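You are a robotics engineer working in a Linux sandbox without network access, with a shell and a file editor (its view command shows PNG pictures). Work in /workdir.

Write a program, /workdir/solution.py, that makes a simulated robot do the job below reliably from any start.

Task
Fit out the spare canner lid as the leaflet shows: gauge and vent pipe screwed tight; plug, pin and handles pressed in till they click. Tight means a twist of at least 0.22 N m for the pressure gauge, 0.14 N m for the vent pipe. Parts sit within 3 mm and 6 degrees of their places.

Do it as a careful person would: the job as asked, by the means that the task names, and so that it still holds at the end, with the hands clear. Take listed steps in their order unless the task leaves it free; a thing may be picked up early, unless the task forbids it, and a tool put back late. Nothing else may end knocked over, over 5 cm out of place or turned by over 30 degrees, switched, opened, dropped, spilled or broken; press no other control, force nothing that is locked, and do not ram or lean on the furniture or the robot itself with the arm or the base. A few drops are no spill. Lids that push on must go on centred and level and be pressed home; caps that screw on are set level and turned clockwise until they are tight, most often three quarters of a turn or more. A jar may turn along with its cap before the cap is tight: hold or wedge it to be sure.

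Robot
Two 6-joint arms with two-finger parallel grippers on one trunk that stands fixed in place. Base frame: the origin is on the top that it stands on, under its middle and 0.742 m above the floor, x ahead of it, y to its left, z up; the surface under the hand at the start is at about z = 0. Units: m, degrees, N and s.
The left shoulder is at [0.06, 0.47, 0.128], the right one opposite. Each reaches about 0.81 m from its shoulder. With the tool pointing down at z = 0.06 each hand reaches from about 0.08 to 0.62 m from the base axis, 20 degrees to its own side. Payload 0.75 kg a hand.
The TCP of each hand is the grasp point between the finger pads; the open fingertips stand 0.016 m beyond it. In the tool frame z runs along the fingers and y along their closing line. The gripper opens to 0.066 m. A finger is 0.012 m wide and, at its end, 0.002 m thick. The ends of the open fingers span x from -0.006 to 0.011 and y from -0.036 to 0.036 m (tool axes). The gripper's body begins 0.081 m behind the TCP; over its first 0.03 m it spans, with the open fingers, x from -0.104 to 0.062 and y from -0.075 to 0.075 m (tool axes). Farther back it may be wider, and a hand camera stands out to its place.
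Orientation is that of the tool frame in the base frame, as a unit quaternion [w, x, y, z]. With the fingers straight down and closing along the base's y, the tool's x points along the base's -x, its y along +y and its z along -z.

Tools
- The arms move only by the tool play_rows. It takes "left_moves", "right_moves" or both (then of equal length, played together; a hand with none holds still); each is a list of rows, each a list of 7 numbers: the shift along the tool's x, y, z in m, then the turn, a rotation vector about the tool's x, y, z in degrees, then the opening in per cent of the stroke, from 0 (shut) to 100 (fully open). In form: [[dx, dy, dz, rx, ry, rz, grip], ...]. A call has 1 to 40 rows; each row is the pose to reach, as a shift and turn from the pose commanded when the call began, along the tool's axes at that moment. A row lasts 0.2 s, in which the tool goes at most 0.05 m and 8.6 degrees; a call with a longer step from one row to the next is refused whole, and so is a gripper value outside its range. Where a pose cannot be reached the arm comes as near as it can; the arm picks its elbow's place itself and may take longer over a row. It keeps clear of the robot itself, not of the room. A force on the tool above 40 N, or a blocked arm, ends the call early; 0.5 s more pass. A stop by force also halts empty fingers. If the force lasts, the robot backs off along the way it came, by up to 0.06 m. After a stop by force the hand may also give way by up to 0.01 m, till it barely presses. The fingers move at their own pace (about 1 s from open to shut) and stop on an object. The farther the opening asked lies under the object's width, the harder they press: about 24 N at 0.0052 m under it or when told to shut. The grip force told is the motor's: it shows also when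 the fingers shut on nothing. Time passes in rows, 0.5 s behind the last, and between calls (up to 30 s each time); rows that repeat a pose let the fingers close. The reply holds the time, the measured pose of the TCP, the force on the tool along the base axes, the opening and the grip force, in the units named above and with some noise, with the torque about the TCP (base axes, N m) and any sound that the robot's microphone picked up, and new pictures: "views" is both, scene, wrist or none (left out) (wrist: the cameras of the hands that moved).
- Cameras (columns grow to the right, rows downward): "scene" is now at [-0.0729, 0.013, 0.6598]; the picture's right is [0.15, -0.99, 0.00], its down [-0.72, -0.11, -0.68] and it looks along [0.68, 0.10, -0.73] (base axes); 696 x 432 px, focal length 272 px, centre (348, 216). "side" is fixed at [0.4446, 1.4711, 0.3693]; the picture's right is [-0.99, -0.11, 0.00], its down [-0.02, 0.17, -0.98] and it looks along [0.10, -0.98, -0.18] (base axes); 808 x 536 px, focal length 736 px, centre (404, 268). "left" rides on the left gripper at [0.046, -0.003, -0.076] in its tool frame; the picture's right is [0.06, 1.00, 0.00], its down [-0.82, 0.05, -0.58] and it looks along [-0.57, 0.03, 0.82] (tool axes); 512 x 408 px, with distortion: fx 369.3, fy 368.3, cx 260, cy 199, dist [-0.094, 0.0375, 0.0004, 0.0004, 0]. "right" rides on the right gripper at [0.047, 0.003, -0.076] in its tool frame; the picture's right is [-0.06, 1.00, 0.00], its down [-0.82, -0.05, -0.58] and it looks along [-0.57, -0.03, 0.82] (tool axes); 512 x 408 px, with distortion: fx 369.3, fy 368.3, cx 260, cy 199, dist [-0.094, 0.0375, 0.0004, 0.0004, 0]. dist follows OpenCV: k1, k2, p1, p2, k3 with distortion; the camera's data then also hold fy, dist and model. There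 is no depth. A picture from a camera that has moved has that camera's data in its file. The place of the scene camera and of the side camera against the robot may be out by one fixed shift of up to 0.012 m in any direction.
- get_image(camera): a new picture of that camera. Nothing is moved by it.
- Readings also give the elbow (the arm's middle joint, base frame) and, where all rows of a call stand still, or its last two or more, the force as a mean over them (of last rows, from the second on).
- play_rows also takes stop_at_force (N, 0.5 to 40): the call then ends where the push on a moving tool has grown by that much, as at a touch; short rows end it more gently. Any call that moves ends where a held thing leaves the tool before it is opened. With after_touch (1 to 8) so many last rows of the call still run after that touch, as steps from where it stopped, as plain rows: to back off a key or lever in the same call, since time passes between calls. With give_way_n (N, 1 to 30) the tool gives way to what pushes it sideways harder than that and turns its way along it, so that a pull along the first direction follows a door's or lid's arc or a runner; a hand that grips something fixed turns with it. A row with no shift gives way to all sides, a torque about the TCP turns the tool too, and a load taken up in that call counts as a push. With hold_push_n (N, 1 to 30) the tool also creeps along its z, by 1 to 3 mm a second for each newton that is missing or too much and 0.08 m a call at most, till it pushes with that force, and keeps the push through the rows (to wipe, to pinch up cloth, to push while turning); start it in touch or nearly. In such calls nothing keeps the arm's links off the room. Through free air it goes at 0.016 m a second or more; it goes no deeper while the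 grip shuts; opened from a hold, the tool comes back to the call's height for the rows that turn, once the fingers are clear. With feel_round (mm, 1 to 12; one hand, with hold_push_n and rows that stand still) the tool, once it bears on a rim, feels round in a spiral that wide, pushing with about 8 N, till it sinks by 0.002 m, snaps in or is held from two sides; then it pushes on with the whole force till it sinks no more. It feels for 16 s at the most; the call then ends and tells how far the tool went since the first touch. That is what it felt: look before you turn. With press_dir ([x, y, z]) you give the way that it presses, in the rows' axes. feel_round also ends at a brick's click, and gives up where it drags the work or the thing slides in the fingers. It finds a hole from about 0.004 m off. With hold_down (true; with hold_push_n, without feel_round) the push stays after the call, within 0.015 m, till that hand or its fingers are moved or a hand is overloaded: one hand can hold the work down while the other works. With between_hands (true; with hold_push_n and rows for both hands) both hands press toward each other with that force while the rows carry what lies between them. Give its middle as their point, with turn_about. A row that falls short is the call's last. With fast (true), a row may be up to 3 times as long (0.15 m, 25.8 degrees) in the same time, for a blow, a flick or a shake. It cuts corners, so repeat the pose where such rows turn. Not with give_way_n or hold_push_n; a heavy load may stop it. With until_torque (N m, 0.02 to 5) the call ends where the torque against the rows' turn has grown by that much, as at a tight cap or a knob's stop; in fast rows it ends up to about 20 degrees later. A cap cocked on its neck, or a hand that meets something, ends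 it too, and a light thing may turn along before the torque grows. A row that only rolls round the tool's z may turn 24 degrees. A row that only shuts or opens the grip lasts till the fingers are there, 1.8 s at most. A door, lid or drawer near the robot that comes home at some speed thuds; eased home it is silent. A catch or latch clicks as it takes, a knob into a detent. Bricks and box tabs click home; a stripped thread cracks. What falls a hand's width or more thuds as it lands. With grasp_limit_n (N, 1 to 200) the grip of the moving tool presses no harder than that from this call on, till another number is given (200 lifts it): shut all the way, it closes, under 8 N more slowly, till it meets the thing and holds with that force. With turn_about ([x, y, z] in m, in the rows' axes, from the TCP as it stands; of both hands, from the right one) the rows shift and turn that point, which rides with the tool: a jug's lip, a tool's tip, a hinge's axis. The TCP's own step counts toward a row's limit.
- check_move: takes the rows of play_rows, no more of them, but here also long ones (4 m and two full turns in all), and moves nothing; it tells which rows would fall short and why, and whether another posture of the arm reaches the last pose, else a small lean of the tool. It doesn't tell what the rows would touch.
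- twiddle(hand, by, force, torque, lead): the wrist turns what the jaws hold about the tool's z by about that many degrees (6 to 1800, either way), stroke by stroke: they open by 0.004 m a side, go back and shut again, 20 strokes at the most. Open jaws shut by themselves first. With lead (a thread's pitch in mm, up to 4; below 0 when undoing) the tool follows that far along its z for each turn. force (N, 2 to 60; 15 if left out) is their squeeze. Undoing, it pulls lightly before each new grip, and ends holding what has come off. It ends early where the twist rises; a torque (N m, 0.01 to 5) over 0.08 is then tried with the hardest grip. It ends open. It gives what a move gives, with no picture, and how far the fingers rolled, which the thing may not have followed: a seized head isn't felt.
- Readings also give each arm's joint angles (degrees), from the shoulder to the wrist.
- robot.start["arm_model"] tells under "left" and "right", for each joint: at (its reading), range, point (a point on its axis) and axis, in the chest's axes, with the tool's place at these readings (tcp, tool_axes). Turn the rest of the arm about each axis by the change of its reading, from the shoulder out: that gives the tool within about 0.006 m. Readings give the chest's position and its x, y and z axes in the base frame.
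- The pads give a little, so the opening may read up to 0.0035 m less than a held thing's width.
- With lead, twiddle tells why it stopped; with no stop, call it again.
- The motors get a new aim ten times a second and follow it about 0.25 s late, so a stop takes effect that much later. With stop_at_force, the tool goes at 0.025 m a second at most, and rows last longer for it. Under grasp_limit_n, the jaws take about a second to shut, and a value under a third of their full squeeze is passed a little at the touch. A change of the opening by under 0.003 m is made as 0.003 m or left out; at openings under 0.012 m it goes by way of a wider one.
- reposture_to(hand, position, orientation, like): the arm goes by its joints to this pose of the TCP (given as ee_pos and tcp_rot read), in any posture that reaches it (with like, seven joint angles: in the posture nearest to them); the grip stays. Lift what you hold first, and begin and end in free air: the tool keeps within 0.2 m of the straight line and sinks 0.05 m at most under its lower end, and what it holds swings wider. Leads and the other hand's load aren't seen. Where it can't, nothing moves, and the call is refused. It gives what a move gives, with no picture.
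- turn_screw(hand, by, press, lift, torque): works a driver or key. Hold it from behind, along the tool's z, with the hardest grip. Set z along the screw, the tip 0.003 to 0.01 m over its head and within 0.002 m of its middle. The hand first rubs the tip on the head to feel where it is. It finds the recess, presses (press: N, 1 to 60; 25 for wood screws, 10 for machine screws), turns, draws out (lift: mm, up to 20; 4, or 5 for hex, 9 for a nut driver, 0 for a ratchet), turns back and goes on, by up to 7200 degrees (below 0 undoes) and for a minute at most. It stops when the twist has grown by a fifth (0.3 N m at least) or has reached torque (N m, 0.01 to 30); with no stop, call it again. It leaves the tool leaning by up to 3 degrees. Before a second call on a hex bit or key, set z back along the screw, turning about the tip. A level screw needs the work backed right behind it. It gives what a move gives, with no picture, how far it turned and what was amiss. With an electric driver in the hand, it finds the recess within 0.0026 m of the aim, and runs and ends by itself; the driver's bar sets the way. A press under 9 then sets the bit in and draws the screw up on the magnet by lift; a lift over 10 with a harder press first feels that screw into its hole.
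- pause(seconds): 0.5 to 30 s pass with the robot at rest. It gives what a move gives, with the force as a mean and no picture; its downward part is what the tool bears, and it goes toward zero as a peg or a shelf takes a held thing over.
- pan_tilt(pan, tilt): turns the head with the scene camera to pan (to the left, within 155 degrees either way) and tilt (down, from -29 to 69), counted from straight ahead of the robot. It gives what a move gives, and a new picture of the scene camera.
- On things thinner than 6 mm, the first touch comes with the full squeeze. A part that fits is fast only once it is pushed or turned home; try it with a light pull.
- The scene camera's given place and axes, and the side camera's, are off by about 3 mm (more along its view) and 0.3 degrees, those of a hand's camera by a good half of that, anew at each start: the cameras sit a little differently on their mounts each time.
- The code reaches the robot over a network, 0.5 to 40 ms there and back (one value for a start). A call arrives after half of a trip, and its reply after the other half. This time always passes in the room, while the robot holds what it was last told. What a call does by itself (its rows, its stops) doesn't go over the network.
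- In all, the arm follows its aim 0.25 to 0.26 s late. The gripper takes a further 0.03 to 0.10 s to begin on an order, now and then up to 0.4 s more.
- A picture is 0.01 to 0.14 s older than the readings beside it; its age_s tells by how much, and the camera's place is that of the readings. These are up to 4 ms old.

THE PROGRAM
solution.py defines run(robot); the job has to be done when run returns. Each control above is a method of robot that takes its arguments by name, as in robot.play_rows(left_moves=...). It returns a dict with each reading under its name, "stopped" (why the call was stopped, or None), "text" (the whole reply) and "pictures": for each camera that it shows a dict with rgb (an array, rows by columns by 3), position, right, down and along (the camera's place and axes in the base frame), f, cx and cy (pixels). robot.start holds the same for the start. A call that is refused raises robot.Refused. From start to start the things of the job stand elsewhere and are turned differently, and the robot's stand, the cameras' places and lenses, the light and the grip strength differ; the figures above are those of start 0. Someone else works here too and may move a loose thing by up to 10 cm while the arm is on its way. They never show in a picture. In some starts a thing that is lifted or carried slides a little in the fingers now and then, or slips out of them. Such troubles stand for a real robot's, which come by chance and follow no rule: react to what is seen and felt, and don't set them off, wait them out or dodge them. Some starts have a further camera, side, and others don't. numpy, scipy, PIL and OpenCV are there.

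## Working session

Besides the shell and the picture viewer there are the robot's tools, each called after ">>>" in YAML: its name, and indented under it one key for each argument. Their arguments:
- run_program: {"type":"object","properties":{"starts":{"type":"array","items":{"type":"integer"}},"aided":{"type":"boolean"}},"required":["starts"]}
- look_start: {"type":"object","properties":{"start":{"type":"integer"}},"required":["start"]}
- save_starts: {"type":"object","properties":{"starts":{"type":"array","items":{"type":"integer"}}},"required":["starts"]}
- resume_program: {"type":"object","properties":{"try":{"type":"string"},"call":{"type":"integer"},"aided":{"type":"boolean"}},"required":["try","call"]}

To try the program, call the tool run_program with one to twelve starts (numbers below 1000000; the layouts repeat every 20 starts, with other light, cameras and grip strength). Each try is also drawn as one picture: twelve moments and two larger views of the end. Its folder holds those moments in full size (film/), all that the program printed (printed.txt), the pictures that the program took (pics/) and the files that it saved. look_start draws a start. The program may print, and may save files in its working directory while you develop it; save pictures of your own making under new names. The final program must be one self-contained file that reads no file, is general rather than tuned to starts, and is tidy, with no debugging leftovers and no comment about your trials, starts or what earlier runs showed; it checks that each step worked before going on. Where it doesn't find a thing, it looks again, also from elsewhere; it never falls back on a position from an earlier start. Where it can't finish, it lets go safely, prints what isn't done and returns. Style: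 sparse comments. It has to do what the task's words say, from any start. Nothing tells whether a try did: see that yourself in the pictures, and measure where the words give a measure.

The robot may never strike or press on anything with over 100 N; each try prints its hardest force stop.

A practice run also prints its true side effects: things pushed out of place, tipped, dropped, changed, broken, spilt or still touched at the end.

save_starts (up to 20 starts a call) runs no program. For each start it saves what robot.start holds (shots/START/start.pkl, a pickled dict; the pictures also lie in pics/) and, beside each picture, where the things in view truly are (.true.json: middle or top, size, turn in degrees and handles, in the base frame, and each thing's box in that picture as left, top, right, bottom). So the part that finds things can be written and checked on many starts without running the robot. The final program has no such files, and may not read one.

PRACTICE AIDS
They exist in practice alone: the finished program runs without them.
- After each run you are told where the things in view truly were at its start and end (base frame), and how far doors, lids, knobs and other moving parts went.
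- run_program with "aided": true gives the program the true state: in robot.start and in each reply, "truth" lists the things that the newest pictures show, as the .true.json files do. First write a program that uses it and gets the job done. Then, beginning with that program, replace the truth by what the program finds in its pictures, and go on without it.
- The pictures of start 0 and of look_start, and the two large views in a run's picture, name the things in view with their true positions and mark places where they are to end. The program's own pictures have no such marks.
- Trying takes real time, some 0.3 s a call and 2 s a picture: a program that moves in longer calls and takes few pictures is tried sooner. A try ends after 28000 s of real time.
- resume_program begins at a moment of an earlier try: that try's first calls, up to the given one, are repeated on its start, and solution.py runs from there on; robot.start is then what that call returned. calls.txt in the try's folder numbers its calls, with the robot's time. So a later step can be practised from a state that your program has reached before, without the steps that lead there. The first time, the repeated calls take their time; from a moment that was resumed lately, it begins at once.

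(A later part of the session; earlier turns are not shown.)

```bash
cd /workdir; cat src/e_plan.py
```

```text
# ---------------------------------------------------------------- planning

FINGERTIP = np.array([4, 0, 16]) * MM


def hand_points(gap):
    """Points on the gripper in its tool frame, and the room that each should keep."""
    points = []
    for back in (0, 3, 6, 10, 15, 21, 28, 36, 45, 53, 61, 70):
        low, high = np.interp(back, (0, 68), (-1.1, -26)), np.interp(back, (0, 44, 61), (8.9, 17, 26))
        for x in np.linspace(low, high, 3 + back // 20):
            for y in (0.1 * max(back - 16, 0), 2 + 0.45 * min(back, 55)):
                points += [(x, sign * (y + gap / 2 / MM), 16 - back) for sign in (1, -1)]
    points += itertools.product((-20, 0, 20), np.linspace(-75, 75, 11), (-62,))
    points += itertools.product((-22, 22), np.linspace(-75, 75, 7), (-85, -111))
    points += itertools.product(np.linspace(-105, -40, 4), (-25, 0, 25), (-85, -135))
    points += itertools.product((32, 47, 62), (-22, 0, 22), (-72, -111))
    points = np.array(points) * MM
    return points, np.interp(points[:, 2], (-0.07, 0.016), (4 * MM, 0))


def limb_points(arm, q):
    chain = [arm.base @ T for T in frames(q + arm.offset)]
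    return np.vstack([np.linspace(chain[2][:3, 3], chain[4][:3, 3], 7), apply(chain[5], [(0, 0, -0.15)])])


def stand_solids(arm):
    stand = placed([disc(112, -128, -114), disc(72, -114, -55), disc(58, -55, 10)], arm.base)
    mast = [disc(55, 0, 75), disc(35, 0, 600).moved(shift((0.005, 0, 0.02)) @ spin(Y, -20))]
    return stand + placed(mast, arm.base @ inv(arm.shoulder))


def arm_solids(arm):
    chain = [arm.base @ T for T in frames(arm.q + arm.offset)]
    return [disc(60, 0, 310, x=15).moved(chain[1]), disc(50, -30, 340).moved(chain[2]),
            block(83, 75, -200, -65, x=-21).moved(chain[5]), block(25, 60, -65, 16).moved(chain[5])]


class Grasp:
    """A way to hold a part: the tool's pose in the part's frame, and what that costs."""

    def __init__(self, kind, index, azimuth, slant, depth):
        frame, self.width = kind.grips[index]
        self.key = index, slant, depth, 0 if kind.round else azimuth
        self.upright = slant == 0 and frame[2, 2] > 0.9 and frame[0, 3] == 0
        self.pad = np.array([0 if self.upright and kind.finish == 'screw' else 3, 0, 16 - depth]) * MM
        self.frame = frame @ spin(Z, azimuth)
        self.T = self.frame @ spin(Y, 180 - slant) @ shift(-self.pad)
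        self.squared = np.array([kind is not GAUGE or self.width < 0.05, False, True])
        self.opening = min(self.width + 14 * MM, STROKE)
        self.cost = 2.5 / depth + 20 * abs(frame[0, 3]) + abs(frame[2, 1]) * (kind is GAUGE) - 0.5 * self.upright

    def fits(self, gap):
        return -4.5 * MM < gap - self.width < 1.5 * MM


class Planner:
    """Chooses grasps, viewpoints and routes that the arm reaches and that touch nothing."""

    def __init__(self, job, arm, part=None):
        self.arm, self.part, self.scene = arm, part, job.scene(arm, part)
        self.kind, self.hands, self.grasps = part and part.kind, {}, []

    def hand(self, gap):
        if gap not in self.hands:
            self.hands[gap] = hand_points(gap)
        return self.hands[gap]

    def room(self, tools, gap, extra=()):
        points, margins = self.hand(gap)
        return clearance(np.array([apply(T, points) for T in tools]), margins, self.scene + list(extra))

    def allowed(self, *tools):
        """Close to its own body the robot refuses some poses."""
        points, stand = self.hand(STROKE)[0], stand_solids(self.arm)
        return all(min(solid.distance(apply(T, points)).min() for solid in stand) > 0.055
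                   or self.arm.may_go(self.arm.joints(T, margin=-9)) for T in tools)

    def strain(self, tools):
        """How awkward these tool poses are for the arm; None if it cannot take them one after another."""
        qs = [self.arm.joints(T) for T in tools]
        if any(q is None for q in qs) or np.abs(np.diff(qs, axis=0)).max(initial=0) > 0.8:
            return None
        q = deg(qs[0])
        return ((angle(tools[0][:3, 2], -Z) / 50) ** 2 + (q[5] / 300) ** 2 + (q[3] / 150) ** 2
                + max(0, 55 - q[2]) ** 2 / 600 + max(0, 35 - q[4]) ** 2 / 400)

    def pick_poses(self, T, grasp):
        at = T @ grasp.T
        return [at, shift(Z * 0.035) @ at, at @ shift(-Z * 0.02), at @ shift(-Z * 0.045)]

    def pick_cost(self, T, grasp):
        at, above, *back = self.pick_poses(T, grasp)
        own = placed(self.kind.shape, T)
        room = min(self.room([at], grasp.width + 2 * MM), self.room([at], grasp.opening))
        if (room < 0.8 * MM or self.room([at, *back], grasp.opening, own) < 0.8 * MM
                or self.room([at], grasp.width + 2 * MM, own) < -1.2 * MM
                or clearance(limb_points(self.arm, self.arm.joints(at)), 0.05, self.scene) < 0
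                or not self.allowed(at, above, back[-1])):
            return np.inf
        return 0.8 * np.exp(-room / (2.5 * MM))

    def place_poses(self, T, grasp):
        at = T @ grasp.T
        return [at, shift(Z * (self.kind.entry + 0.02)) @ at, at @ shift(-Z * 0.04)]

    def best_place(self, places, grasp, needed=0.5 * MM):
        """The cheapest of these places for the part in this grasp, as (cost, place)."""
        options = [(self.strain(self.place_poses(T, grasp)), k) for k, T in enumerate(places)]
        best = np.inf, None
        for strain, k in sorted(option for option in options if option[0] is not None):
            if strain >= best[0]:
                break
            at, above, back = self.place_poses(places[k], grasp)
            room = min(self.room([at, between(at, above, 0.5), above], grasp.width),
                       self.room([at, back], grasp.opening))
            if room > needed and self.allowed(at, above, back):
                best = min(best, (strain + 0.8 * np.exp(-room / (2.5 * MM)), places[k]), key=by_cost)
        return best

    def picks(self, T):
        """Reachable grasps of the part where it lies at T, the easiest first."""
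        if not self.grasps:
            slants = [0, 180] + [s * a for s in (1, -1) for a in (12, 25, 33, 40, 47, 54, 62, 75, 90, 105, 120, 130, 140, 150, 165)]
            self.grasps = [Grasp(self.kind, *choice) for choice in itertools.product(
                range(len(self.kind.grips)), range(0, 360, 15 if self.kind.round else 180), slants, (2.5, 4, 6, 9, 13))]
        tools = T @ np.array([grasp.T for grasp in self.grasps])
        tips = apply_all(tools, np.array([[-1, 0, 16], [9, 0, 16], [-104, 0, -81], [68, 0, -66]]) * MM)
        fair = (tools[:, 2, 2] < -0.4) & (np.abs(tools[:, 2, 1]) < 0.68) & (tips[..., 2].min(1) > 0)
        found = []
        for grasp, tool in itertools.compress(zip(self.grasps, tools), fair):
            strain = None if self.arm.joints(tool) is None else self.strain(self.pick_poses(T, grasp))
            if strain is not None:
                found.append((strain + grasp.cost + 2 * tool[2, 1] ** 2 + 0.3 * self.part.tried.count(grasp.key), grasp))
        return sorted(found, key=by_cost)

    def transfer(self, T, places, costs):
        """The best (cost, grasp) that takes the part from T to one of the places in one go."""
        best = np.inf, None
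        for cost, grasp in self.picks(T):
            if cost >= best[0]:
                break
            if grasp.key not in costs:
                costs[grasp.key] = self.best_place(places, grasp)[0]
            if cost + costs[grasp.key] < best[0]:
                best = min(best, (cost + costs[grasp.key] + self.pick_cost(T, grasp), grasp), key=by_cost)
        return best

    def free_spots(self):
        """Roomy places on the board or on the table beside it."""
        spots = np.array([(x, y * self.arm.sign, 0) for x in np.arange(-0.22, 0.145, 0.01) for y in np.arange(0.15, 0.455, 0.01)])
        off_board = BOARD[0].distance(spots + Z * 0.006)
        spots[off_board < 0, 2] = 0.012
        to_rim = np.where(off_board < 0, (BOARD[0].half - np.abs(apply(BOARD[0].back, spots)))[:, :2].min(1) + 0.01, off_board)
        room = np.min([to_rim] + [solid.distance(spots + Z * 0.008) for solid in self.scene if solid not in BOARD], 0)
        ease = np.minimum(room, self.kind.radius + 0.025) - 0.1 * np.abs(norm(spots - self.arm.base[:3, 3], axis=1) - 0.36)
        return [spots[k] for k in peaks(ease, spots, 0.08, 3) if room[k] > self.kind.radius + 4 * MM]

    def plan(self, seats):
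        """A grasp that leads to the seats; with it, if that takes two goes, places to set the part down."""
        costs = {}
        best = *self.transfer(self.part.T, seats, costs), None
        movable = any(self.pick_cost(self.part.T, grasp) < 1 for _, grasp in self.picks(self.part.T))
        for rest in self.kind.rests if best[0] > 3.5 and movable else ():
            yaws = [0] if self.kind.round and rest[2, 2] > 0.9 else range(0, 360, 30)
            stops = [shift(spot) @ spin(Z, yaw) @ rest for spot in self.free_spots() for yaw in yaws]
            onward = [min(self.transfer(T, seats, costs)[0], 20 + 5 * (abs(rest[2, 2] - self.part.T[2, 2]) < 0.3)) for T in stops]
            for allowed in (0.5, 1.5, 3):
                places = [T @ alike for T, cost in zip(stops, onward) if cost < min(onward) + allowed for alike in self.kind.alike]
                cost, grasp = self.transfer(self.part.T, places, {})
                best = min(best, (cost + min(onward, default=0) + allowed + 1, grasp, places), key=by_cost)
                if grasp:
                    break
        say('plan', self.kind.name, best[0], best[1] and best[1].key, 'direct' if best[2] is None else 'set down %s' % fmt(best[2][0]))  #D
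        return best[1:]

    def route(self, goal, load=np.zeros((0, 3))):
        """Joint positions that lead to the goal through free air."""
        arm = self.arm
        points, margins = self.hand(round(arm.gap, 3))
        points, margins = np.vstack([points[::2], load]), np.r_[margins[::2], np.zeros(len(load))]

        def room(qs, wanted):
            wanted = np.reshape(wanted, (-1, 1))
            return min(clearance(np.array([apply(arm.tool(q), points) for q in qs]), margins + wanted, self.scene),
                       clearance(np.array([limb_points(arm, q) for q in qs]), 0.045 + wanted, self.scene))

        ends = [room([q], 0) - 2 * MM for q in (arm.q, goal)]

        def free(a, b):
            qs = np.linspace(a, b, 2 + int(np.abs(b - a).max() / rad(5)))
            tips = np.array([arm.tool(q)[:3, 3] for q in qs])
            wanted = [least + ample * norm(tips - arm.tool(q)[:3, 3], axis=1) / 0.07 for least, q in zip(ends, (arm.q, goal))]
            return room(qs, np.minimum(np.minimum(*wanted), ample)) > 0

        def ways_out(q):
            T = arm.tool(q)
            ways = [arm.joints(shift(Z * up) @ T @ shift(-Z * back), margin=1)
                    for up, back in ((0.03, 0), (0.07, 0), (0.12, 0), (0, 0.04), (0.04, 0.05), (0.1, 0.05))]
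            ways += [q + rad([0, -lift, 0.35 * lift, 0, 0, 0]) for lift in (8, 16, 26, 38)]
            return [q] + [way for way in ways if way is not None and way[1] > rad(-45)
                          and np.abs(way - q).max() < 1.2 and free(q, way)]

        for ample in (0.018, 0.008) if self.allowed(arm.tool(goal)) else ():
            if free(arm.q, goal):
                return [goal]
            ways = [[arm.q, a, b, goal] for a, b in itertools.product(ways_out(arm.q), ways_out(goal))]
            for stops in sorted(ways, key=lambda stops: np.abs(np.diff(stops, axis=0)[:, :5]).max(1).sum()):
                if free(*stops[1:3]):
                    return stops[1:]
        return None

    def viewpoints(self, point, radius):
        """Routes, each from where the arm then is, to see a point from well separated directions."""
        options, rays = [], []
        for yaw, pitch, far in itertools.product(range(0, 360, 20), (-25, -5, 15), (1, 1.25, 1.6)):
            T = self.arm.aimed_at(point, yaw, pitch, (0.15 + radius) * far)
            q, eye = self.arm.joints(T), (T @ self.arm.mount)[:3, 3]
            if q is not None and not covered(self.scene, [point + (radius + 0.01) * unit(eye - point)], eye)[0]:
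                options.append((q, T, unit(eye - point), far))
        while options:
            worth = [min([60] + [angle(ray, other) for other in rays]) - 40 * far
                     - 5 * np.abs(q - self.arm.q).max() + 10 * ray[2] for q, _, ray, far in options]
            q, T, ray, _ = options.pop(int(np.argmax(worth)))
            stops = T[2, 3] > point[2] + 0.045 and self.room([T], STROKE) > 0.02 and self.route(q)
            if stops:
                rays.append(ray)
                yield stops

    def overviews(self, spots, turn):
        """Joint positions from which, between them, the camera sees these spots from above."""
        arm, sight, options = self.arm, self.arm.sight, []
        inner = cv2.erode(sight.free.astype(np.uint8), np.ones((37, 37), np.uint8)) > 0
        for spot, yaw, pitch in itertools.product(spots[::len(spots) // 30 + 1], range(turn, 360, 60), (-22, 5)):
            T = arm.aimed_at(spot, yaw, pitch, 0.29)
            q, camera = arm.joints(T), T @ arm.mount
            if q is not None and abs(q[5]) < rad(125):
                local, rays = apply(inv(camera), spots), camera[:3, 3] - spots
                shown = sight.lookup(inner, sight.project(local)) & (local[:, 2] > 0.1) & (norm(rays, axis=1) < 0.38)
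                options.append((q, T, shown & (unit(rays)[:, 2] > 0.6) & ~covered(self.scene, spots, camera[:3, 3])))
        chosen, unseen = [], np.ones(len(spots), bool)
        while options:
            q, T, shown = options.pop(int(np.argmax([(option[2] & unseen).sum() for option in options])))
            if (shown & unseen).sum() < 3:
                break
            if self.room([T], STROKE) > 0.025 and clearance(limb_points(arm, q), 0.07, self.scene) > 0:
                chosen.append(q)
                unseen &= ~shown
        return sorted(chosen, key=lambda q: -arm.sign * q[0])
```

```bash
cd /workdir; sed -n 1,300p src/f_job.py
```

```text
# ---------------------------------------------------------------- the job

class Wrench:
    """A hand that stands over a part on its stud and turns it, stroke by stroke, with the last joint."""

    def __init__(self, job, arm, part):
        self.arm, self.part, kind = arm, part, part.kind
        grasp = part.grasp = Grasp(kind, len(kind.grips) - 1, 0, 0, 4.5 if kind.round else 13)
        grasp.opening = grasp.width + 9 * MM if kind.round else STROKE
        postures = [q for q in (arm.joints(part.T @ spin(Z, a) @ grasp.T) for a in (0, 180)) if q is not None]
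        if not postures:
            raise Trouble('out of reach')
        self.posture, self.square, planner = postures[0][:5], deg(postures[0][5]), Planner(job, arm, part)
        runs = itertools.groupby(range(-168, 169, 4), lambda roll: planner.room([self.over(roll)], grasp.opening) > 3.5 * MM)
        window = max((list(run) for free, run in runs if free), key=len, default=[])
        if len(window) < (5 if kind.round else 55):
            raise Trouble('no room to turn it')
        self.low, self.high = window[0], window[-1]
        say('window', self.low, self.high)  #D
        arm.fingers(grasp.opening)
        job.go(arm, arm.joints(self.over(self.first_roll(), 0.042), margin=0))
        arm.slide(self.over(self.first_roll(), 0.022), step=0.006)

    def over(self, roll, height=0.0):
        return shift(Z * height) @ self.arm.tool(np.r_[self.posture, rad(roll)])

    def first_roll(self):
        return self.low + (0 if self.part.kind.round else (self.square - self.low) % 180)

    def take_hold(self, roll):
        arm, grasp = self.arm, self.part.grasp
        if abs(deg(arm.q[5]) - roll) > 3 or not arm.opening:
            arm.fingers(grasp.opening)
            if not self.part.kind.round:
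                arm.slide(self.over(deg(arm.q[5]), 0.022), step=0.008)
            arm.roll(roll, 20)
        if (arm.tool() - self.over(roll))[2, 3] > 4 * MM:
            arm.slide(self.over(roll), step=0.004)
        arm.settle(self.over(roll), within=(0.8, 0.8, 1), tilt=2, tries=5)
        arm.fingers(0)
        self.square = deg(arm.q[5])
        if not grasp.fits(arm.gap):
            raise Trouble('missed')

    def turned(self):
        by = deg(self.arm.q[5]) - self.square
        self.part.T, self.square = self.part.T @ spin(Z, -by), self.square + by
        return by

    def tighten(self):
        arm, needed = self.arm, self.part.kind.torque
        total, wanted = 0, needed + 0.32
        while total < 1500:
            if not arm.holds() or self.square > self.high - 15:
                self.take_hold(self.first_roll())
            stopped = arm.roll(self.high, 7, may_stop=True, until_torque=0.28)
            most = arm.torque
            for _ in range(8 * stopped):
                if most > wanted or arm.aim[5] > rad(self.high + 2):
                    break
                arm.play([arm.aim + ROLL * rad(2)] * 2)
                most = max(most, arm.torque)
                say('    step', deg(arm.q[5]), arm.torque)  #D
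            total += max(self.turned(), 20)
            say('  stroke', total, arm.tool()[:3, 3] * 1e3, most, arm.gap * 1e3)  #D
            if most > wanted:
                return
            if stopped and total > 700 or total > 1200:
                wanted = max(wanted - 0.04, needed + 0.15)
        raise Trouble('it does not get tight')


class Job:
    def __init__(self, robot):
        self.faults = Trouble, robot.Refused
        self.arms = {side: Arm(robot, side) for side in ('left', 'right')}
        self.lid, self.leaflet = np.eye(4), behind_leaflet(12, 70)
        self.weight = Part(WEIGHT, 'left', (0, 72, 73.2))
        self.parts = [Part(WASHER, 'right', (0, 0, 56.4), holder=(100, -310, 22)),
                      Part(GAUGE, 'right', (0, 0, 60.4)),
                      Part(VENT, 'left', (0, 72, 55.3), holder=(110, 235, 32)),
                      self.weight,
                      Part(RING, 'left', (0, 72, 77.3), holder=(25, 235, 23.5)),
                      Part(RING, 'left', (0, 72, 84.3), holder=(25, 320, 23.5)),
                      Part(PLUG, 'right', (0, -72, 54.4)),
                      Part(PIN, 'right', (-72, 0, 54.3)),
                      Part(HANDLE, 'left', (0, 160.4, 28.2)),
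                      Part(HANDLE, 'right', (0, -160.4, 28.2))]

    # the scene, and getting about in it

    def other(self, arm):
        return self.arms['right' if arm.side == 'left' else 'left']

    def clicks(self):
        return sum(arm.clicks for arm in self.arms.values())

    def known(self, without=None):
        solids = BOARD + HOLDERS + placed(LID, self.lid) + [s for arm in self.arms.values() for s in stand_solids(arm)]
        return solids + [solid for part in self.parts if part is not without for solid in part.solids()]

    def scene(self, arm, without=None):
        """Everything that this arm has to keep clear of."""
        return self.known(without) + self.leaflet + arm_solids(self.other(arm))

    def seat(self, part):
        seat = self.lid @ part.seat
        if part.kind is RING:
            seat[:2, 3] = self.weight.middle()[:2]
        return seat

    def go(self, arm, q, held=None):
        load = np.zeros((0, 3)) if held is None else apply(held.in_hand, held.kind.hull[::3])
        stops = None if q is None else Planner(self, arm, held).route(q, load)
        if stops is None:
            raise Trouble('no free way')
        arm.swing(*stops)

    def park(self, arm):
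        if np.abs(arm.q - arm.parking).max() > rad(4):
            self.go(arm, arm.parking)

    def use(self, side):
        self.park(self.other(self.arms[side]))
        return self.arms[side]

    def use_nearer(self, part):
        part.side = min(self.arms, key=lambda side: norm(self.arms[side].base[:3, 3] - part.middle()))
        return self.use(part.side)

    # looking

    def calibrate(self, arm):
        g = arm.sign
        plan = [((0, 0.04 * g, 0.04), -60 * g, -5, 0.33), ((0, 0.06 * g, 0.04), -10 * g, -15, 0.25),
                ((0, 0.16 * g, 0.03), 10 * g, 10, 0.24), ((0, 0.06 * g, 0.04), -75 * g, 25, 0.24),
                ((0, 0.07 * g, 0.04), -120 * g, -15, 0.23), ((0, 0.14 * g, 0.03), -170 * g, 0, 0.25)]
        for point, yaw, pitch, distance in plan * 2:
            q = arm.joints(arm.aimed_at(np.array(point), yaw, pitch, distance if arm.sightings else 0.33))
            if q is None or len(arm.sightings) == len(plan):
                continue
            arm.swing(q)
            view = arm.look()
            if not arm.sightings:
                arm.sight, (arm.finger_info, arm.finger_pull) = view, view.mount_from_fingers()
            fit = locate(LID, view, *((0.02, 3) if arm.sightings else (0.13, 12)))
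            note_view('cal', view, quality=fit.quality)  #D
            if fit.quality > 0.42:
                arm.calibrate(view, fit)
        arm.swing(arm.parking)
        if len(arm.sightings) < 3:
            raise Trouble('cannot find the lid')

    def find_leaflet(self):
        """Parts may lie close beside the leaflet; until its corner is seen it gets a wide berth."""
        views, known = self.look_round(self.use('right'), np.array([0.19, 0, 0.03]), 0.1), self.known()
        fits = [Fit(LEAFLET, on_table(locate(LEAFLET, view, 0.048, 3, known).T), views,
                    spread((10, 10, 0.3), (0.05, 0.05, 2)), (16, 10, 6, 4, 3, 2), known) for view in views]
        fit = max(fits, key=lambda fit: fit.quality, default=None)
        say('leaflet', fit and fit.quality, fit and fit.count, fit and apply(fit.T, (0.19, 0.01, 0)) * 1e3)  #D
        if fit and fit.quality > 0.6 and fit.count > 150:
            self.leaflet = placed(behind_leaflet(6, 8), fit.T)

    def recognise(self, part, views, spot, expected=None):
        """The best fit of a part near a spot; its quality counts colour and support too."""
        kind, known = part.kind, self.known(part)
        twins = [other.middle() for other in self.parts if other.kind is kind and other is not part and other.T is not None]
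        guesses = [expected] if expected is not None else search(kind, views, spot, known)
        if kind is HANDLE and expected is None:
            guesses += [T @ shift(2 * kind.middle) @ spin(X, 180) for T in guesses[:3]]
        reaches = (10, 8, 6, 4, 3, 2, 2) if kind.radius > 0.03 else (6, 4, 3, 2, 2)
        fits = [Fit(kind.shape, T, views, spread(8, 15), reaches, known, slop=1) for T in guesses]
        for fit in fits:
            fit.T = tidy(kind, fit.T)
            fit.quality = merit(kind, fit, views, known) * all(norm(apply(fit.T, kind.middle) - twin) > 4 * MM for twin in twins)
        return max(fits, key=lambda fit: fit.quality)

    def survey(self, side, wanted):
        """Look over one side from above; every loose part there gets leads to where it may lie."""
        arm = self.use(side)

        def area(step):
            more = 0.05 if arm.surveys else 0
            spots = np.array([(x, y * arm.sign, 0.02 if np.hypot(x, y) > 0.125 else 0.06)
                              for x in np.arange(-0.225 - more, 0.255 + more, step) for y in np.arange(0.015 - more, 0.47 + more, step)])
            clear = np.min([solid.distance(spots) for solid in self.leaflet + stand_solids(arm)], 0) > 0.015
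            return spots[clear & (np.hypot(*spots.T[:2]) > (0 if more else 0.145))]

        views, spots = [], area(0.004)
        for q in Planner(self, arm).overviews(area(0.03), (0, 30, 15, 45)[arm.surveys % 4]):
            stops = Planner(self, arm).route(q)
            if stops:
                arm.swing(*stops)
                arm.fingers(STROKE)
                views.append(arm.look())
                note_view('survey', views[-1])  #D
        arm.surveys += 1
        loose = [part for part in self.parts if part is wanted or part.side == side and not part.placed]
        for part in loose:
            part.leads, part.T = part.holder if part.T is None else [part.middle()], None
        for part in sorted(loose, key=lambda part: (CLEAREST_FIRST.index(part.kind), part is wanted)):
            self.sight(part, views, spots)

    def sight(self, part, views, spots):
        kind, fits = part.kind, []
        marked = [solid for solid in self.known() if solid.half[0] < 0.08 or solid.T[2, 3] < 0.01 and solid.cylinder]
        for spot in part.leads + blobs(kind, views, marked, spots, 3 + 2 * (kind not in (PLUG, PIN))):
            near = [view for view in views if view.shows(spot)]
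            near.sort(key=lambda view: norm(view.T[:3, 3] - spot) - view.shows(spot + kind.hull[::5] - kind.middle).mean())
            fits += [self.recognise(part, near[:3], spot)] if near else []
            if len(near) > 1 and fits[-1].quality > 0.7:
                break
        fits = sorted((fit for fit in fits if fit.quality > 0.38), key=lambda fit: -fit.quality)[:3]
        part.T, part.leads = fits[0].T if fits else None, [apply(fit.T, kind.middle) for fit in fits]
        say('sight', kind.name, np.array([fit.quality for fit in fits]), part.T is not None and part.middle() * 1e3)  #D

    def look_round(self, arm, spot, radius):
        views = []
        for stops in itertools.islice(Planner(self, arm).viewpoints(spot, radius), 3):
            arm.swing(*stops)
            arm.fingers(STROKE)
            views.append(arm.look())
            note_view('round', views[-1], point=spot)  #D
        return views

    def track_lid(self, views):
        """The lid may slide on its board; what is fitted to it goes along."""
        hiding = [solid for part in self.parts for solid in part.solids()]
        hiding += [solid for part in self.parts if part.in_hand is not None
                   for solid in placed(part.kind.shape, self.arms[part.side].tool() @ part.in_hand)]

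        def fitted(T):
            return Fit(LID, T, views, spread((3, 3, 0.02), (0.01, 0.01, 1)), (8, 6, 4, 3, 2), hiding, slop=0.05, spacing=5)

        fits = [fitted(self.lid)]
        if fits[0].count < 50:
            return
        if fits[0].quality < 0.52:
            fits += [fitted(on_table(locate(placed(LID, self.lid), view, 0.03, 15, hiding).T) @ self.lid) for view in views]
        fit = max(fits, key=lambda fit: fit.quality - np.abs(untwist(inv(self.lid) @ fit.T)) @ [4, 4, 0, 0, 0, 0.4])
        say('lid', np.array([f.quality for f in fits]), fit.count, fit.T, lid_truth(views[0].arm))  #D
        if fit.quality > 0.38 + 5 / (fit.count + 1):
            for part in self.parts:
                if part.done:
                    part.T = fit.T @ inv(self.lid) @ part.T
            self.lid = fit.T

    def examine(self, part, spot):
        """Look at a spot closely from three sides; tells whether the part is there."""
        if abs(spot[1]) > 0.19:
            part.side = 'left' if spot[1] > 0 else 'right'
        views = self.look_round(self.use(part.side), spot, part.kind.radius)
        if not views:
            return False
        fits = []
        if part.placed:
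            self.track_lid(views)
            fits.append(self.recognise(part, views, spot, part.T))
        if not fits or fits[0].quality < 0.55:
            fits.append(self.recognise(part, views, spot))
        fit = max(fits, key=lambda fit: fit.quality)
        note('fit', T=fit.T, kind=part.kind.name, n=len(views))  #D
        say('examine', part.kind.name, len(views), np.array([f.quality for f in fits]), apply(fit.T, part.kind.middle) * 1e3, truth_of(self.arms[part.side], part, fit.T))  #D
        if fit.quality < 0.4:
            part.T, part.placed = None, False
            return False
        part.T, part.views = fit.T, views
        if part.kind is GAUGE and dial_side(fit.T, views) > 0:
            part.T = fit.T @ spin(Z, 180)
        for other in self.parts:
            if other is not part and other.T is not None and not other.done and norm(other.middle() - spot) < 0.04 + other.kind.radius:
                fit = self.recognise(other, views, other.middle())
                other.T = fit.T if fit.quality > 0.4 else None
        return True

    def find(self, part):
        """Find a part exactly: where it was last seen, else by looking over the table again."""
        own, far = part.side, self.other(self.arms[part.side]).side
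        part.leads = ([] if part.T is None else [part.middle()]) + part.leads[1:]
        for side in (None, own, own, far, own, far):
            if side:
                self.survey(side, part)
            while part.leads:
                if self.examine(part, part.leads.pop(0)):
                    part.leads = []
                    return
        raise Lost('cannot find the ' + part.kind.name)

    def seated(self, part, drop=None):
        off, drop = inv(self.seat(part)) @ part.T, part.kind.drop if drop is None else drop
        say('off', off, angle(off[:3, 2], Z)) if part.placed else 0  #D
        mm, degrees = (2.5, 5) if part.kind is WEIGHT else (3.8, 8)
        return (norm(off[:2, 3]) < mm * MM and -4 * MM < off[2, 3] < drop + 3.2 * MM
                and angle(off[:3, 2], Z) < degrees and (part.kind is not HANDLE or abs(off[1, 0]) < 0.12))

    # handling

    def pick(self, part, grasp):
        arm, kind = self.arms[part.side], part.kind
        arm.fingers(grasp.opening)
```

```bash
cd /workdir; sed -n 300,600p src/f_job.py; cat src/z_run.py dev/main.py; cat dev/mk.sh dev/mkres.sh dev/ed.py dev/logger.py
```

```text
        arm.fingers(grasp.opening)
        self.go(arm, arm.joints(part.T @ grasp.T @ shift(-Z * 0.045)))
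        view, known = arm.look(), self.known(part)
        alone = Fit(kind.shape, part.T, [view], spread(1.5, 2), (8, 6, 4, 3, 2), known)
        both = Fit(kind.shape, part.T, part.views + [view] * 2, spread(3, 5), others=known, slop=1.5)
        note_view('pre', view, T=alone.T, kind=kind.name)  #D
        say('pre', alone.quality, alone.count, both.quality, inv(part.T) @ alone.T, inv(part.T) @ both.T)  #D
        if alone.count > 30 and (alone.quality < 0.3 or norm(apply(alone.T, kind.middle) - part.middle()) > 5 * MM):
            raise Trouble('it has moved')
        part.T, part.grasp = both.T, grasp
        at = part.T @ grasp.T
        arm.slide(at @ shift(-Z * 0.012), step=0.008)
        arm.settle(at @ shift(-Z * 0.012), grasp.pad, within=(1.2, 1.2, 2), tilt=1.5, tries=4)
        arm.slide(at, step=0.003)
        arm.settle(at, grasp.pad, within=(0.7, 0.7, 0.7), tries=6)
        part.taken_at, part.clicks = arm.tool(), self.clicks()
        part.tried.append(grasp.key)
        say('at', inv(at) @ arm.tool())  #D
        if norm(apply(part.taken_at, grasp.pad) - apply(at, grasp.pad)) > 3 * MM:
            raise Trouble('something is in the way')
        arm.fingers(0)
        say('grip', inv(at) @ arm.tool(), arm.gap * 1e3, grasp.width * 1e3, arm.reply[arm.side + '_grip_force'])  #D
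        if not grasp.fits(arm.gap):
            raise Trouble('missed')
        part.in_hand, part.T, part.placed = inv(part.taken_at) @ part.T, None, False
        for height in (0.014, 0.035):
            arm.slide(shift(Z * height) @ part.taken_at, step=0.005)
            if (arm.tool() - part.taken_at)[2, 3] < height - 0.009:
                raise Trouble('it is stuck')
        self.check_hold(part)

    def check_hold(self, part):
        """See how the part sits in the fingers now. The pads keep it centred and square to them."""
        arm, grasp = self.arms[part.side], part.grasp
        view = arm.look()
        if not grasp.fits(arm.gap):
            raise Trouble('it slipped')
        held = part.in_hand @ grasp.frame
        held = shift(-Y * held[1, 3]) @ held @ pose(rot(rotvec(turn_onto(Y, held[1, :3])) * grasp.squared))
        shape, guess = placed(part.kind.shape, inv(grasp.frame)), arm.tool() @ held
        prior = spread((1.5, 0.3, 1.5), np.where(grasp.squared, 0.2, 3))
        ray = np.r_[unit(apply(inv(guess), view.T[:3, 3])), 0, 0, 0]

        def fitted(reach, x=0, z=0, pitch=0, depth=1.0):
            fit = Fit(shape, guess @ shift(np.array([x, 0, z]) * MM) @ spin(Y, pitch), [view],
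                      prior + np.outer(ray, ray) / (depth * MM) ** 2, (reach, min(reach, 6), 4, 3, 2))
            change = untwist(inv(guess) @ fit.T)
            return fit.quality - 8 * norm(change[:3]) - 12 * abs(change @ ray) - 0.2 * norm(change[3:]), fit

        fits = [fitted(reach, depth=depth) for reach in (4, 8, 16) for depth in (0.1, 1)]
        if max(fits, key=by_cost)[0] < 0.6:
            fits += [fitted(12, pitch=pitch) for pitch in (-24, -12, 12, 24)]
            fits += [fitted(12, x, z) for x, z in itertools.product((-5, 0, 5), repeat=2)]
        fit = max(fits, key=by_cost)[1]
        note('guess', held=held, frame=grasp.frame, squared=grasp.squared)  #D
        part.in_hand = inv(arm.tool()) @ (fit.T if fit.quality > 0.25 else guess) @ inv(grasp.frame)
        note_view('held', view, T=arm.tool() @ part.in_hand, kind=part.kind.name)  #D
        say('held', fit.quality, fit.count, inv(guess) @ fit.T, arm.gap * 1e3, truth_of(arm, part, arm.tool() @ part.in_hand))  #D
        return view

    def hover(self, part, places):
        """Bring a held part over the handiest of the places; returns that place and the view of it."""
        arm = self.arms[part.side]
        for _ in range(4):
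            grasp = copy.copy(part.grasp)
            grasp.T = inv(part.in_hand)
            place = Planner(self, arm, part).best_place(places, grasp, needed=-1.5 * MM)[1]
            if place is None:
                break
            self.go(arm, arm.joints(shift(Z * (part.kind.entry + 0.02)) @ place @ grasp.T), part)
            view = self.check_hold(part)
            change = untwist(grasp.T @ part.in_hand)
            if norm(change[:3]) < 4 * MM and norm(change[3:]) < rad(5):
                return place, view
        raise Trouble('it sits badly in the fingers')

    def lower(self, part, target, gate):
        """Let a held part down, lined up exactly as it passes the gate; tells if it got through."""
        arm, entry, tip = self.arms[part.side], part.kind.entry, part.in_hand[:3, 3]

        def at(height):
            return shift(Z * height) @ target @ inv(part.in_hand)

        def height():
            return (arm.tool() @ part.in_hand - target)[2, 3]

        stages = [(entry + 4 * MM, 0.8)]
        if gate:
            stages += [(gate + 4 * MM, 0.6), (gate + 1.5 * MM, 0.45)][int(gate >= entry):]
        for h, within in stages:
            arm.slide(at(h), step=0.004)
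            arm.settle(at(h), tip, within=(within, within, 0.9), tries=8)
            say('  settled', inv(target) @ arm.tool() @ part.in_hand)  #D
        for h in np.linspace(h, -3 * MM if gate else -1.5 * MM, 2 + int(h / 0.003))[1:]:
            arm.slide(at(h), step=0.002, touching=True)
            say('  to', h * 1e3, inv(target) @ arm.tool() @ part.in_hand)  #D
            if height() < 0.8 * MM or height() - h > (4.5 if abs(height() - gate) < 2.5 * MM else 7) * MM:
                break
        arm.relax()
        through = max(3 * MM, gate - 6 * MM if not part.kind.finish else 0) if gate else 6 * MM
        if height() > through and gate and part.kind not in (WASHER, RING):
            arm.push(8, feel_round=4)
            arm.push(1)
            say('  felt', inv(target) @ arm.tool() @ part.in_hand)  #D
        return height() < through

    def line_up(self, part, view, target):
        """The target as this hand's camera sees it now, or None if the lid has moved."""
        assembly = placed(LID, self.lid) + [solid for other in self.parts if other.done for solid in other.solids()]
        held = placed(part.kind.shape, view.arm.tool() @ part.in_hand)
        fit = Fit(assembly, np.eye(4), [view], spread(0.5, 0.15), others=held)
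        aside = (apply(fit.T, target[:3, 3]) - target[:3, 3]) * [1, 1, 0]
        say('aside', fit.quality, fit.count, aside * 1e3)  #D
        if fit.quality > 0.4 and fit.count > 60:
            return shift(aside) @ target
        before = self.seat(part)
        self.track_lid([view])
        return target if norm((self.seat(part) - before)[:3, 3]) < 2 * MM else None

    def put(self, part, places):
        """Set a held part down in one of the places, or without any, on its seat."""
        arm, kind = self.arms[part.side], part.kind
        gate = 0 if places else kind.entry
        if gate and kind is RING:
            gate = (self.weight.T - self.seats(part)[0])[2, 3] + WEIGHT_SHOULDER
        for attempt in range(5):
            target, view = self.hover(part, places or self.seats(part))
            if gate:
                target = self.line_up(part, view, target)
                if target is None:
                    continue
                target = shift(apply(spin(Z, 100 * attempt), X) * 1.2 * MM * (attempt > 1)) @ target
            if self.lower(part, target, gate):
                part.T, part.in_hand, part.placed = arm.tool() @ part.in_hand, None, not places
                return self.withdraw(arm, part.grasp.opening)
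            arm.slide(shift(Z * (kind.entry + 0.02)) @ target @ inv(part.in_hand), step=0.004)
        raise Trouble('it does not go on')

    def withdraw(self, arm, opening):
        arm.fingers(opening)
        for way in (-arm.tool()[:3, 2], Z):
            T = shift(way * 0.04) @ arm.tool()
            if arm.joints(T, margin=1) is not None:
                return arm.slide(T, step=0.006)

    def recover(self, part):
        """After a mishap: put back what the hand still holds, let go and back off."""
        arm = self.arms[part.side]
        arm.relax()
        if part.in_hand is not None and arm.holds():
            arm.slide(shift(Z * 0.02) @ arm.tool(), step=0.005)
            self.go(arm, arm.joints(shift(Z * 0.035) @ part.taken_at), part)
            arm.slide(shift(Z * MM) @ part.taken_at, step=0.003)
            arm.relax()
            part.T = arm.tool() @ part.in_hand
        part.in_hand = None
        if Planner(self, arm).room([arm.tool()], STROKE) < 0.02:
            self.withdraw(arm, max(arm.opening, part.grasp.opening if part.grasp else 0))

    def press(self, part):
        """Press a part home with the shut fingers, harder and harder until it clicks."""
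        arm = self.use_nearer(part)
        planner, top = Planner(self, arm, part), apply(part.T, 2 * part.kind.middle)
        tools = [shift(top) @ facing(yaw) @ shift(-FINGERTIP) for yaw in range(0, 360, 20)]
        costs = [(planner.strain([T, shift(Z * 0.03) @ T]), T) for T in tools if planner.room([T], 0) > 4 * MM]
        at = min((option for option in costs if option[0] is not None), key=by_cost, default=(0, None))[1]
        if at is None:
            raise Trouble('no room to press it')
        arm.fingers(0)
        self.go(arm, arm.joints(shift(Z * 0.03) @ at))
        arm.slide(shift(Z * 3 * MM) @ at, step=0.006)
        arm.settle(shift(Z * 3 * MM) @ at, FINGERTIP, within=(0.8, 0.8, 1.5), tilt=2, tries=6)
        for force in (10, 17, 24, 30, 30):
            arm.push(force)
            say('  push', force, inv(at) @ arm.tool(), arm.force)  #D
            if self.clicks() > part.clicks:
                break
        arm.push(1)
        self.withdraw(arm, 0)
        if self.clicks() == part.clicks:
            raise Trouble('it does not click')

    def screw(self, part):
        """Turn a part that stands on its stud until it is tight, and see that it went down."""
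        arm, seat = self.use_nearer(part), self.seat(part)
        part.T = seat @ spin(Z, yaw_of(inv(seat) @ part.T))
        Wrench(self, arm, part).tighten()
        self.withdraw(arm, part.grasp.opening)
        if not (self.examine(part, part.middle()) and self.seated(part, drop=0)):
            raise Trouble('it is not screwed down')

    def seats(self, part):
        """Where the part may be let go on the lid."""
        headings = (0, 180) if part.kind is HANDLE else range(0, 360, 15)
        if part.kind is GAUGE and part.turned_right:
            headings = [GAUGE_HEADING]
        return [shift(Z * part.kind.drop) @ self.seat(part) @ spin(Z, a) for a in headings]

    def move(self, part):
        """Take the part to its seat, or else to where it can be grasped better."""
        planner = Planner(self, self.use(part.side), part)
        for part.turned_right in (True, False) if part.kind is GAUGE and len(part.tried) < 4 else (False,):
            grasp, places = planner.plan(self.seats(part))
            if grasp:
                self.pick(part, grasp)
                return self.put(part, places)
        raise Trouble('no way to grasp it')

    def fit_out(self, part):
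        """Look at the part and do what it needs next, until it is fitted."""
        trouble = None
        for _ in range(12):
            try:
                if trouble:
                    self.recover(part)
                    trouble = None
                self.find(part)
                if self.seated(part):
                    part.placed = True
                    if part.kind.finish:
                        getattr(self, part.kind.finish)(part)
                    part.done, part.views = True, []
                    return
                self.move(part)
            except self.faults as fault:
                trouble = fault
                say('TROUBLE', part.kind.name, fault)  #D
        if trouble:
            self.recover(part)
        raise Lost(f'could not fit the {part.kind.name}: {trouble or "it does not stay in its place"}')

    def inspect(self):
        """Look over the finished lid; a part that seems out of place is looked at closely."""
        for side in self.arms:
            arm = self.use(side)
            views = self.look_round(arm, np.array([0, 0.09 * arm.sign, 0.06]), 0.08)
            self.track_lid(views)
            for part in self.parts:
                if part.kind not in (WASHER, VENT) and (part.seat[1, 3] > 0) == (side == 'left'):
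                    fit = self.recognise(part, views, part.middle(), part.T)
                    moved = norm(apply(fit.T, part.kind.middle) - part.middle())
                    say('inspect', part.kind.name, fit.quality, fit.count, inv(self.seat(part)) @ fit.T)  #D
                    if fit.quality < 0.35 or moved > 3 * MM:
                        part.done = self.examine(part, part.middle()) and self.seated(part)

    def run(self):
        for arm in self.arms.values():
            arm.swing(arm.parking)
        for arm in self.arms.values():
            self.calibrate(arm)
        self.find_leaflet()
        for _ in range(3):
            for part in self.parts:
                if not part.done:
                    mark(self, 'before %d' % self.parts.index(part))  #D
                    self.fit_out(part)
            mark(self, 'before 10')  #D
            self.inspect()
            if all(part.done for part in self.parts):
                return

    def stand_clear(self):
        """Put down whatever is held and take both hands away from the work."""
        for part in self.parts:
            if part.in_hand is not None:
                with contextlib.suppress(*self.faults):
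                    self.recover(part)
        for arm in self.arms.values():
            for _ in range(3):
                with contextlib.suppress(*self.faults):
                    self.park(arm)
                    break
                with contextlib.suppress(*self.faults):
                    self.withdraw(arm, STROKE)


def run(robot):
    robot = Counting(robot); seed_lid(robot)  #D
    job = Job(robot)
    try:
        job.run()
    except (Lost, *job.faults) as fault:
        print('Stopped:', fault)
    finally:
        job.stand_clear()
        save_log(job.arms, robot.start)  #D
    missing = [part.kind.name for part in job.parts if not part.done]
    print('Not done: ' + ', '.join(missing) if missing else 'The lid is fitted out.')
def steps(job,ks):
    skip=set()
    for k in ks:
        if k in skip: continue
        TRUTH['late']=0; TRUTH['until']=max(a.reply['time_s'] for a in job.arms.values())+650
        try: mark(job,'before %d'%k); job.fit_out(job.parts[k]) if k<10 else job.inspect()
        except (Lost,*job.faults) as e:
            say('GAVE UP',k,e); TRUTH['late']=1; job.stand_clear(); skip|={0:{1},2:{3,4,5},3:{4,5},4:{5}}.get(k,set())|{10}
    TRUTH['late']=1; job.stand_clear()
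    say('ALL DONE' if all(p.done for p in job.parts) else 'NOT DONE',[k for k,p in enumerate(job.parts) if not p.done])
def run(robot):
    robot=Counting(robot); seed_lid(robot); job=Job(robot)
    try:
        for arm in job.arms.values(): arm.swing(arm.parking)
        for arm in job.arms.values(): job.calibrate(arm)
        job.find_leaflet(); steps(job,range(11))
    finally: save_log(job.arms,robot.start)
#!/bin/bash
cd /workdir; cat src/[a-y]_*.py dev/logger.py > dev/core.py; cat dev/core.py "$@" > solution.py; python3 -c "import ast;ast.parse(open('solution.py').read())"
#!/bin/bash
# mkres.sh run k [order]
cd /workdir; (cat dev/main.py; echo "RUN='$1'; NAME='before $2'; ORDER=[$3]"; cat dev/res.py) > /tmp/res.py; dev/mk.sh /tmp/res.py; grep "MARK before $2" runs/$1/log.txt
def sub(f,a,b,n=1):
    f='/workdir/'+(f if '/' in f else {'a':'src/a_math.py','b':'src/b_shapes.py','c':'src/c_vision.py','d':'src/d_arm.py','e':'src/e_plan.py','f':'src/f_job.py'}[f])
    s=open(f).read(); assert s.count(a)>=1,(f,a); assert n==0 or s.count(a)==1,('many',a); open(f,'w').write(s.replace(a,b))
def cut(f,a,b,new):
    f='/workdir/'+(f if '/' in f else {'a':'src/a_math.py','b':'src/b_shapes.py','c':'src/c_vision.py','d':'src/d_arm.py','e':'src/e_plan.py','f':'src/f_job.py'}[f])
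    s=open(f).read(); assert s.count(a)==1,(s.count(a),a); i=s.index(a); j=s.index(b,i) if b else len(s); open(f,'w').write(s[:i]+new+s[j:])
import pickle,time as _time
LOG=[]; CALLS=[0]; TRUTH={}; T0=_time.time()
np.set_printoptions(suppress=True,linewidth=250,precision=3)
def note(tag,**kw): LOG.append(dict(tag=tag,call=CALLS[0],**kw))
def note_view(tag,v,**kw):
    a=v.arm; p=a.reply['pictures'][a.side]
    note(tag,side=a.side,q=v.q,gap=v.gap,pic=p,truth=a.reply.get('truth'),errors=a.errors.copy(),t=a.reply['time_s'],**kw)
def fmt(x):
    if isinstance(x,np.ndarray) and x.shape==(4,4): return '['+' '.join('%.1f'%v for v in untwist(x)*[1e3,1e3,1e3,57.3,57.3,57.3])+']'
    if isinstance(x,np.ndarray): return '('+' '.join('%.2f'%v for v in x.ravel())+')'
    if isinstance(x,float): return '%.2f'%x
    return str(x)
_OUT=[]
def say(*a):
    line=' '.join(['%d|%.0f|%.0f'%(CALLS[0],_time.time()-T0,TRUTH.get('t',0)),*map(fmt,a)])
    if __name__=='core': print(line)
    else:
        if not _OUT: _OUT.append(open('log.txt','w'))
        print(line,file=_OUT[0],flush=True)
        if a[0] in('TROUBLE','GAVE UP','ALL DONE','NOT DONE'): print(line[:90])
NAMES={'washer':'gauge washer','gauge':'pressure gauge','vent pipe':'vent pipe','weight':'regulator weight','ring':'weight ring','plug':'safety plug','pin':'lock pin','handle':'lid handle'}
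def truth_of(arm,part,T):
    c=apply(T,part.kind.middle); ts=[t for t in arm.reply.get('truth') or [] if t['name']==NAMES[part.kind.name]]
    if not ts or 'lid' not in TRUTH: return ''
    t=min(ts,key=lambda t:norm(t['centre']-TRUTH['lid']-c)); return 'true-est %s tilt %s/%.1f yaw %s'%(fmt((t['centre']-TRUTH['lid']-c)*1e3),t['tilt'],angle(T[:3,2],Z),t['yaw'])
def lid_truth(arm):
    return ' '.join('true (%.0f %.0f) %.0f'%(*(np.array(t['centre'])-TRUTH['lid'])[:2]*1e3,t['yaw']+90) for t in arm.reply.get('truth') or [] if t['name']=='spare canner lid' and 'lid' in TRUTH)
LIMIT=3000
class Counting:
    def __init__(s,r): s.r=r; s.start=r.start; s.Refused=r.Refused
    def __getattr__(s,n):
        f=getattr(s.r,n)
        def g(*a,**k):
            CALLS[0]+=1; r=f(*a,**k)
            if isinstance(r,dict):
                TRUTH['t']=r.get('time_s',TRUTH.get('t',0))
                if r.get('time_s',0)>TRUTH.get('until',LIMIT) and not TRUTH.get('late'): TRUTH['late']=1; raise Lost('dev time limit')
                if r.get('stopped'): say('  STOPPED',r['stopped'])
                for key in r:
                    if 'sound' in key or 'heard' in key: say('  SOUND',key,r[key])
            return r
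        return g
def freeze(job):
    return dict(arms={s:{k:(v if k!='reply' else {a:b for a,b in v.items() if a!='pictures'}) for k,v in a.__dict__.items() if k not in('robot','sight')} for s,a in job.arms.items()},
      parts=[{k:v for k,v in p.__dict__.items() if k not in('kind','views','grasp')} for p in job.parts],truth=dict(TRUTH),call=CALLS[0],
      job={k:v for k,v in job.__dict__.items() if isinstance(v,np.ndarray)},leaflet=job.leaflet[0].T@inv(behind_leaflet(6,8)[0].T) if job.leaflet[0].half[1]<.25 else None)
MARKS={}
def mark(job,name): MARKS[name]=pickle.loads(pickle.dumps(freeze(job))); say('MARK',name)
def thaw(robot,run,name):
    d=pickle.load(open(f'/workdir/runs/{run}/log.pkl','rb')); m=d['marks'][name]; now=robot.start; robot.start=d['start']; job=Job(robot)
    for s,a in job.arms.items(): a.sight=View(a,d['start']['pictures'][s]); a.__dict__.update(m['arms'][s])
    for p,v in zip(job.parts,m['parts']): p.__dict__.update(v)
    job.__dict__.update(m.get('job',{})); TRUTH.update(m['truth']); CALLS[0]=m['call']
    if m.get('leaflet') is not None: job.leaflet=placed(behind_leaflet(6,8),m['leaflet'])
    return job
def save_log(arms,start):
    pickle.dump(dict(log=LOG,start=start,errors={s:a.errors for s,a in arms.items()},marks=MARKS,trace=TRACE),open('log.pkl','wb'))
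def seed_truth(job,robot):
    tr={}
    for t in robot.start['truth']: tr.setdefault(t['name'],[]).append(np.array(t['centre']))
    TRUTH['lid']=lid=tr['spare canner lid'][0]*[1,1,0]
    for p in job.parts:
        cs=tr.get(NAMES[p.kind.name],[])
        if p.kind is HANDLE: cs[:]=sorted(cs,key=lambda c:c[1]*(1 if p.side=='right' else -1))
        if cs: p.centre=cs.pop(0)-lid; p.T=shift(p.centre-p.kind.middle)
TRACE=[]
_play=Arm.play
def _traced(self,aims,**o):
    a0=self.aim.copy()
    try: return _play(self,aims,**o)
    finally: TRACE.append(dict(call=CALLS[0],side=self.side,a0=a0,a1=np.array(aims[-1]),q=self.q.copy(),F=self.force.copy(),M=self.torque,gap=self.gap,t=self.reply['time_s'],o=list(o),wind=self.wind.copy(),tool=self.tool(),n=len(aims)))
Arm.play=_traced
def seed_lid(robot):
    for t in robot.start.get('truth') or []:
        if t['name']=='spare canner lid': TRUTH['lid']=np.array(t['centre'])*[1,1,0]
```

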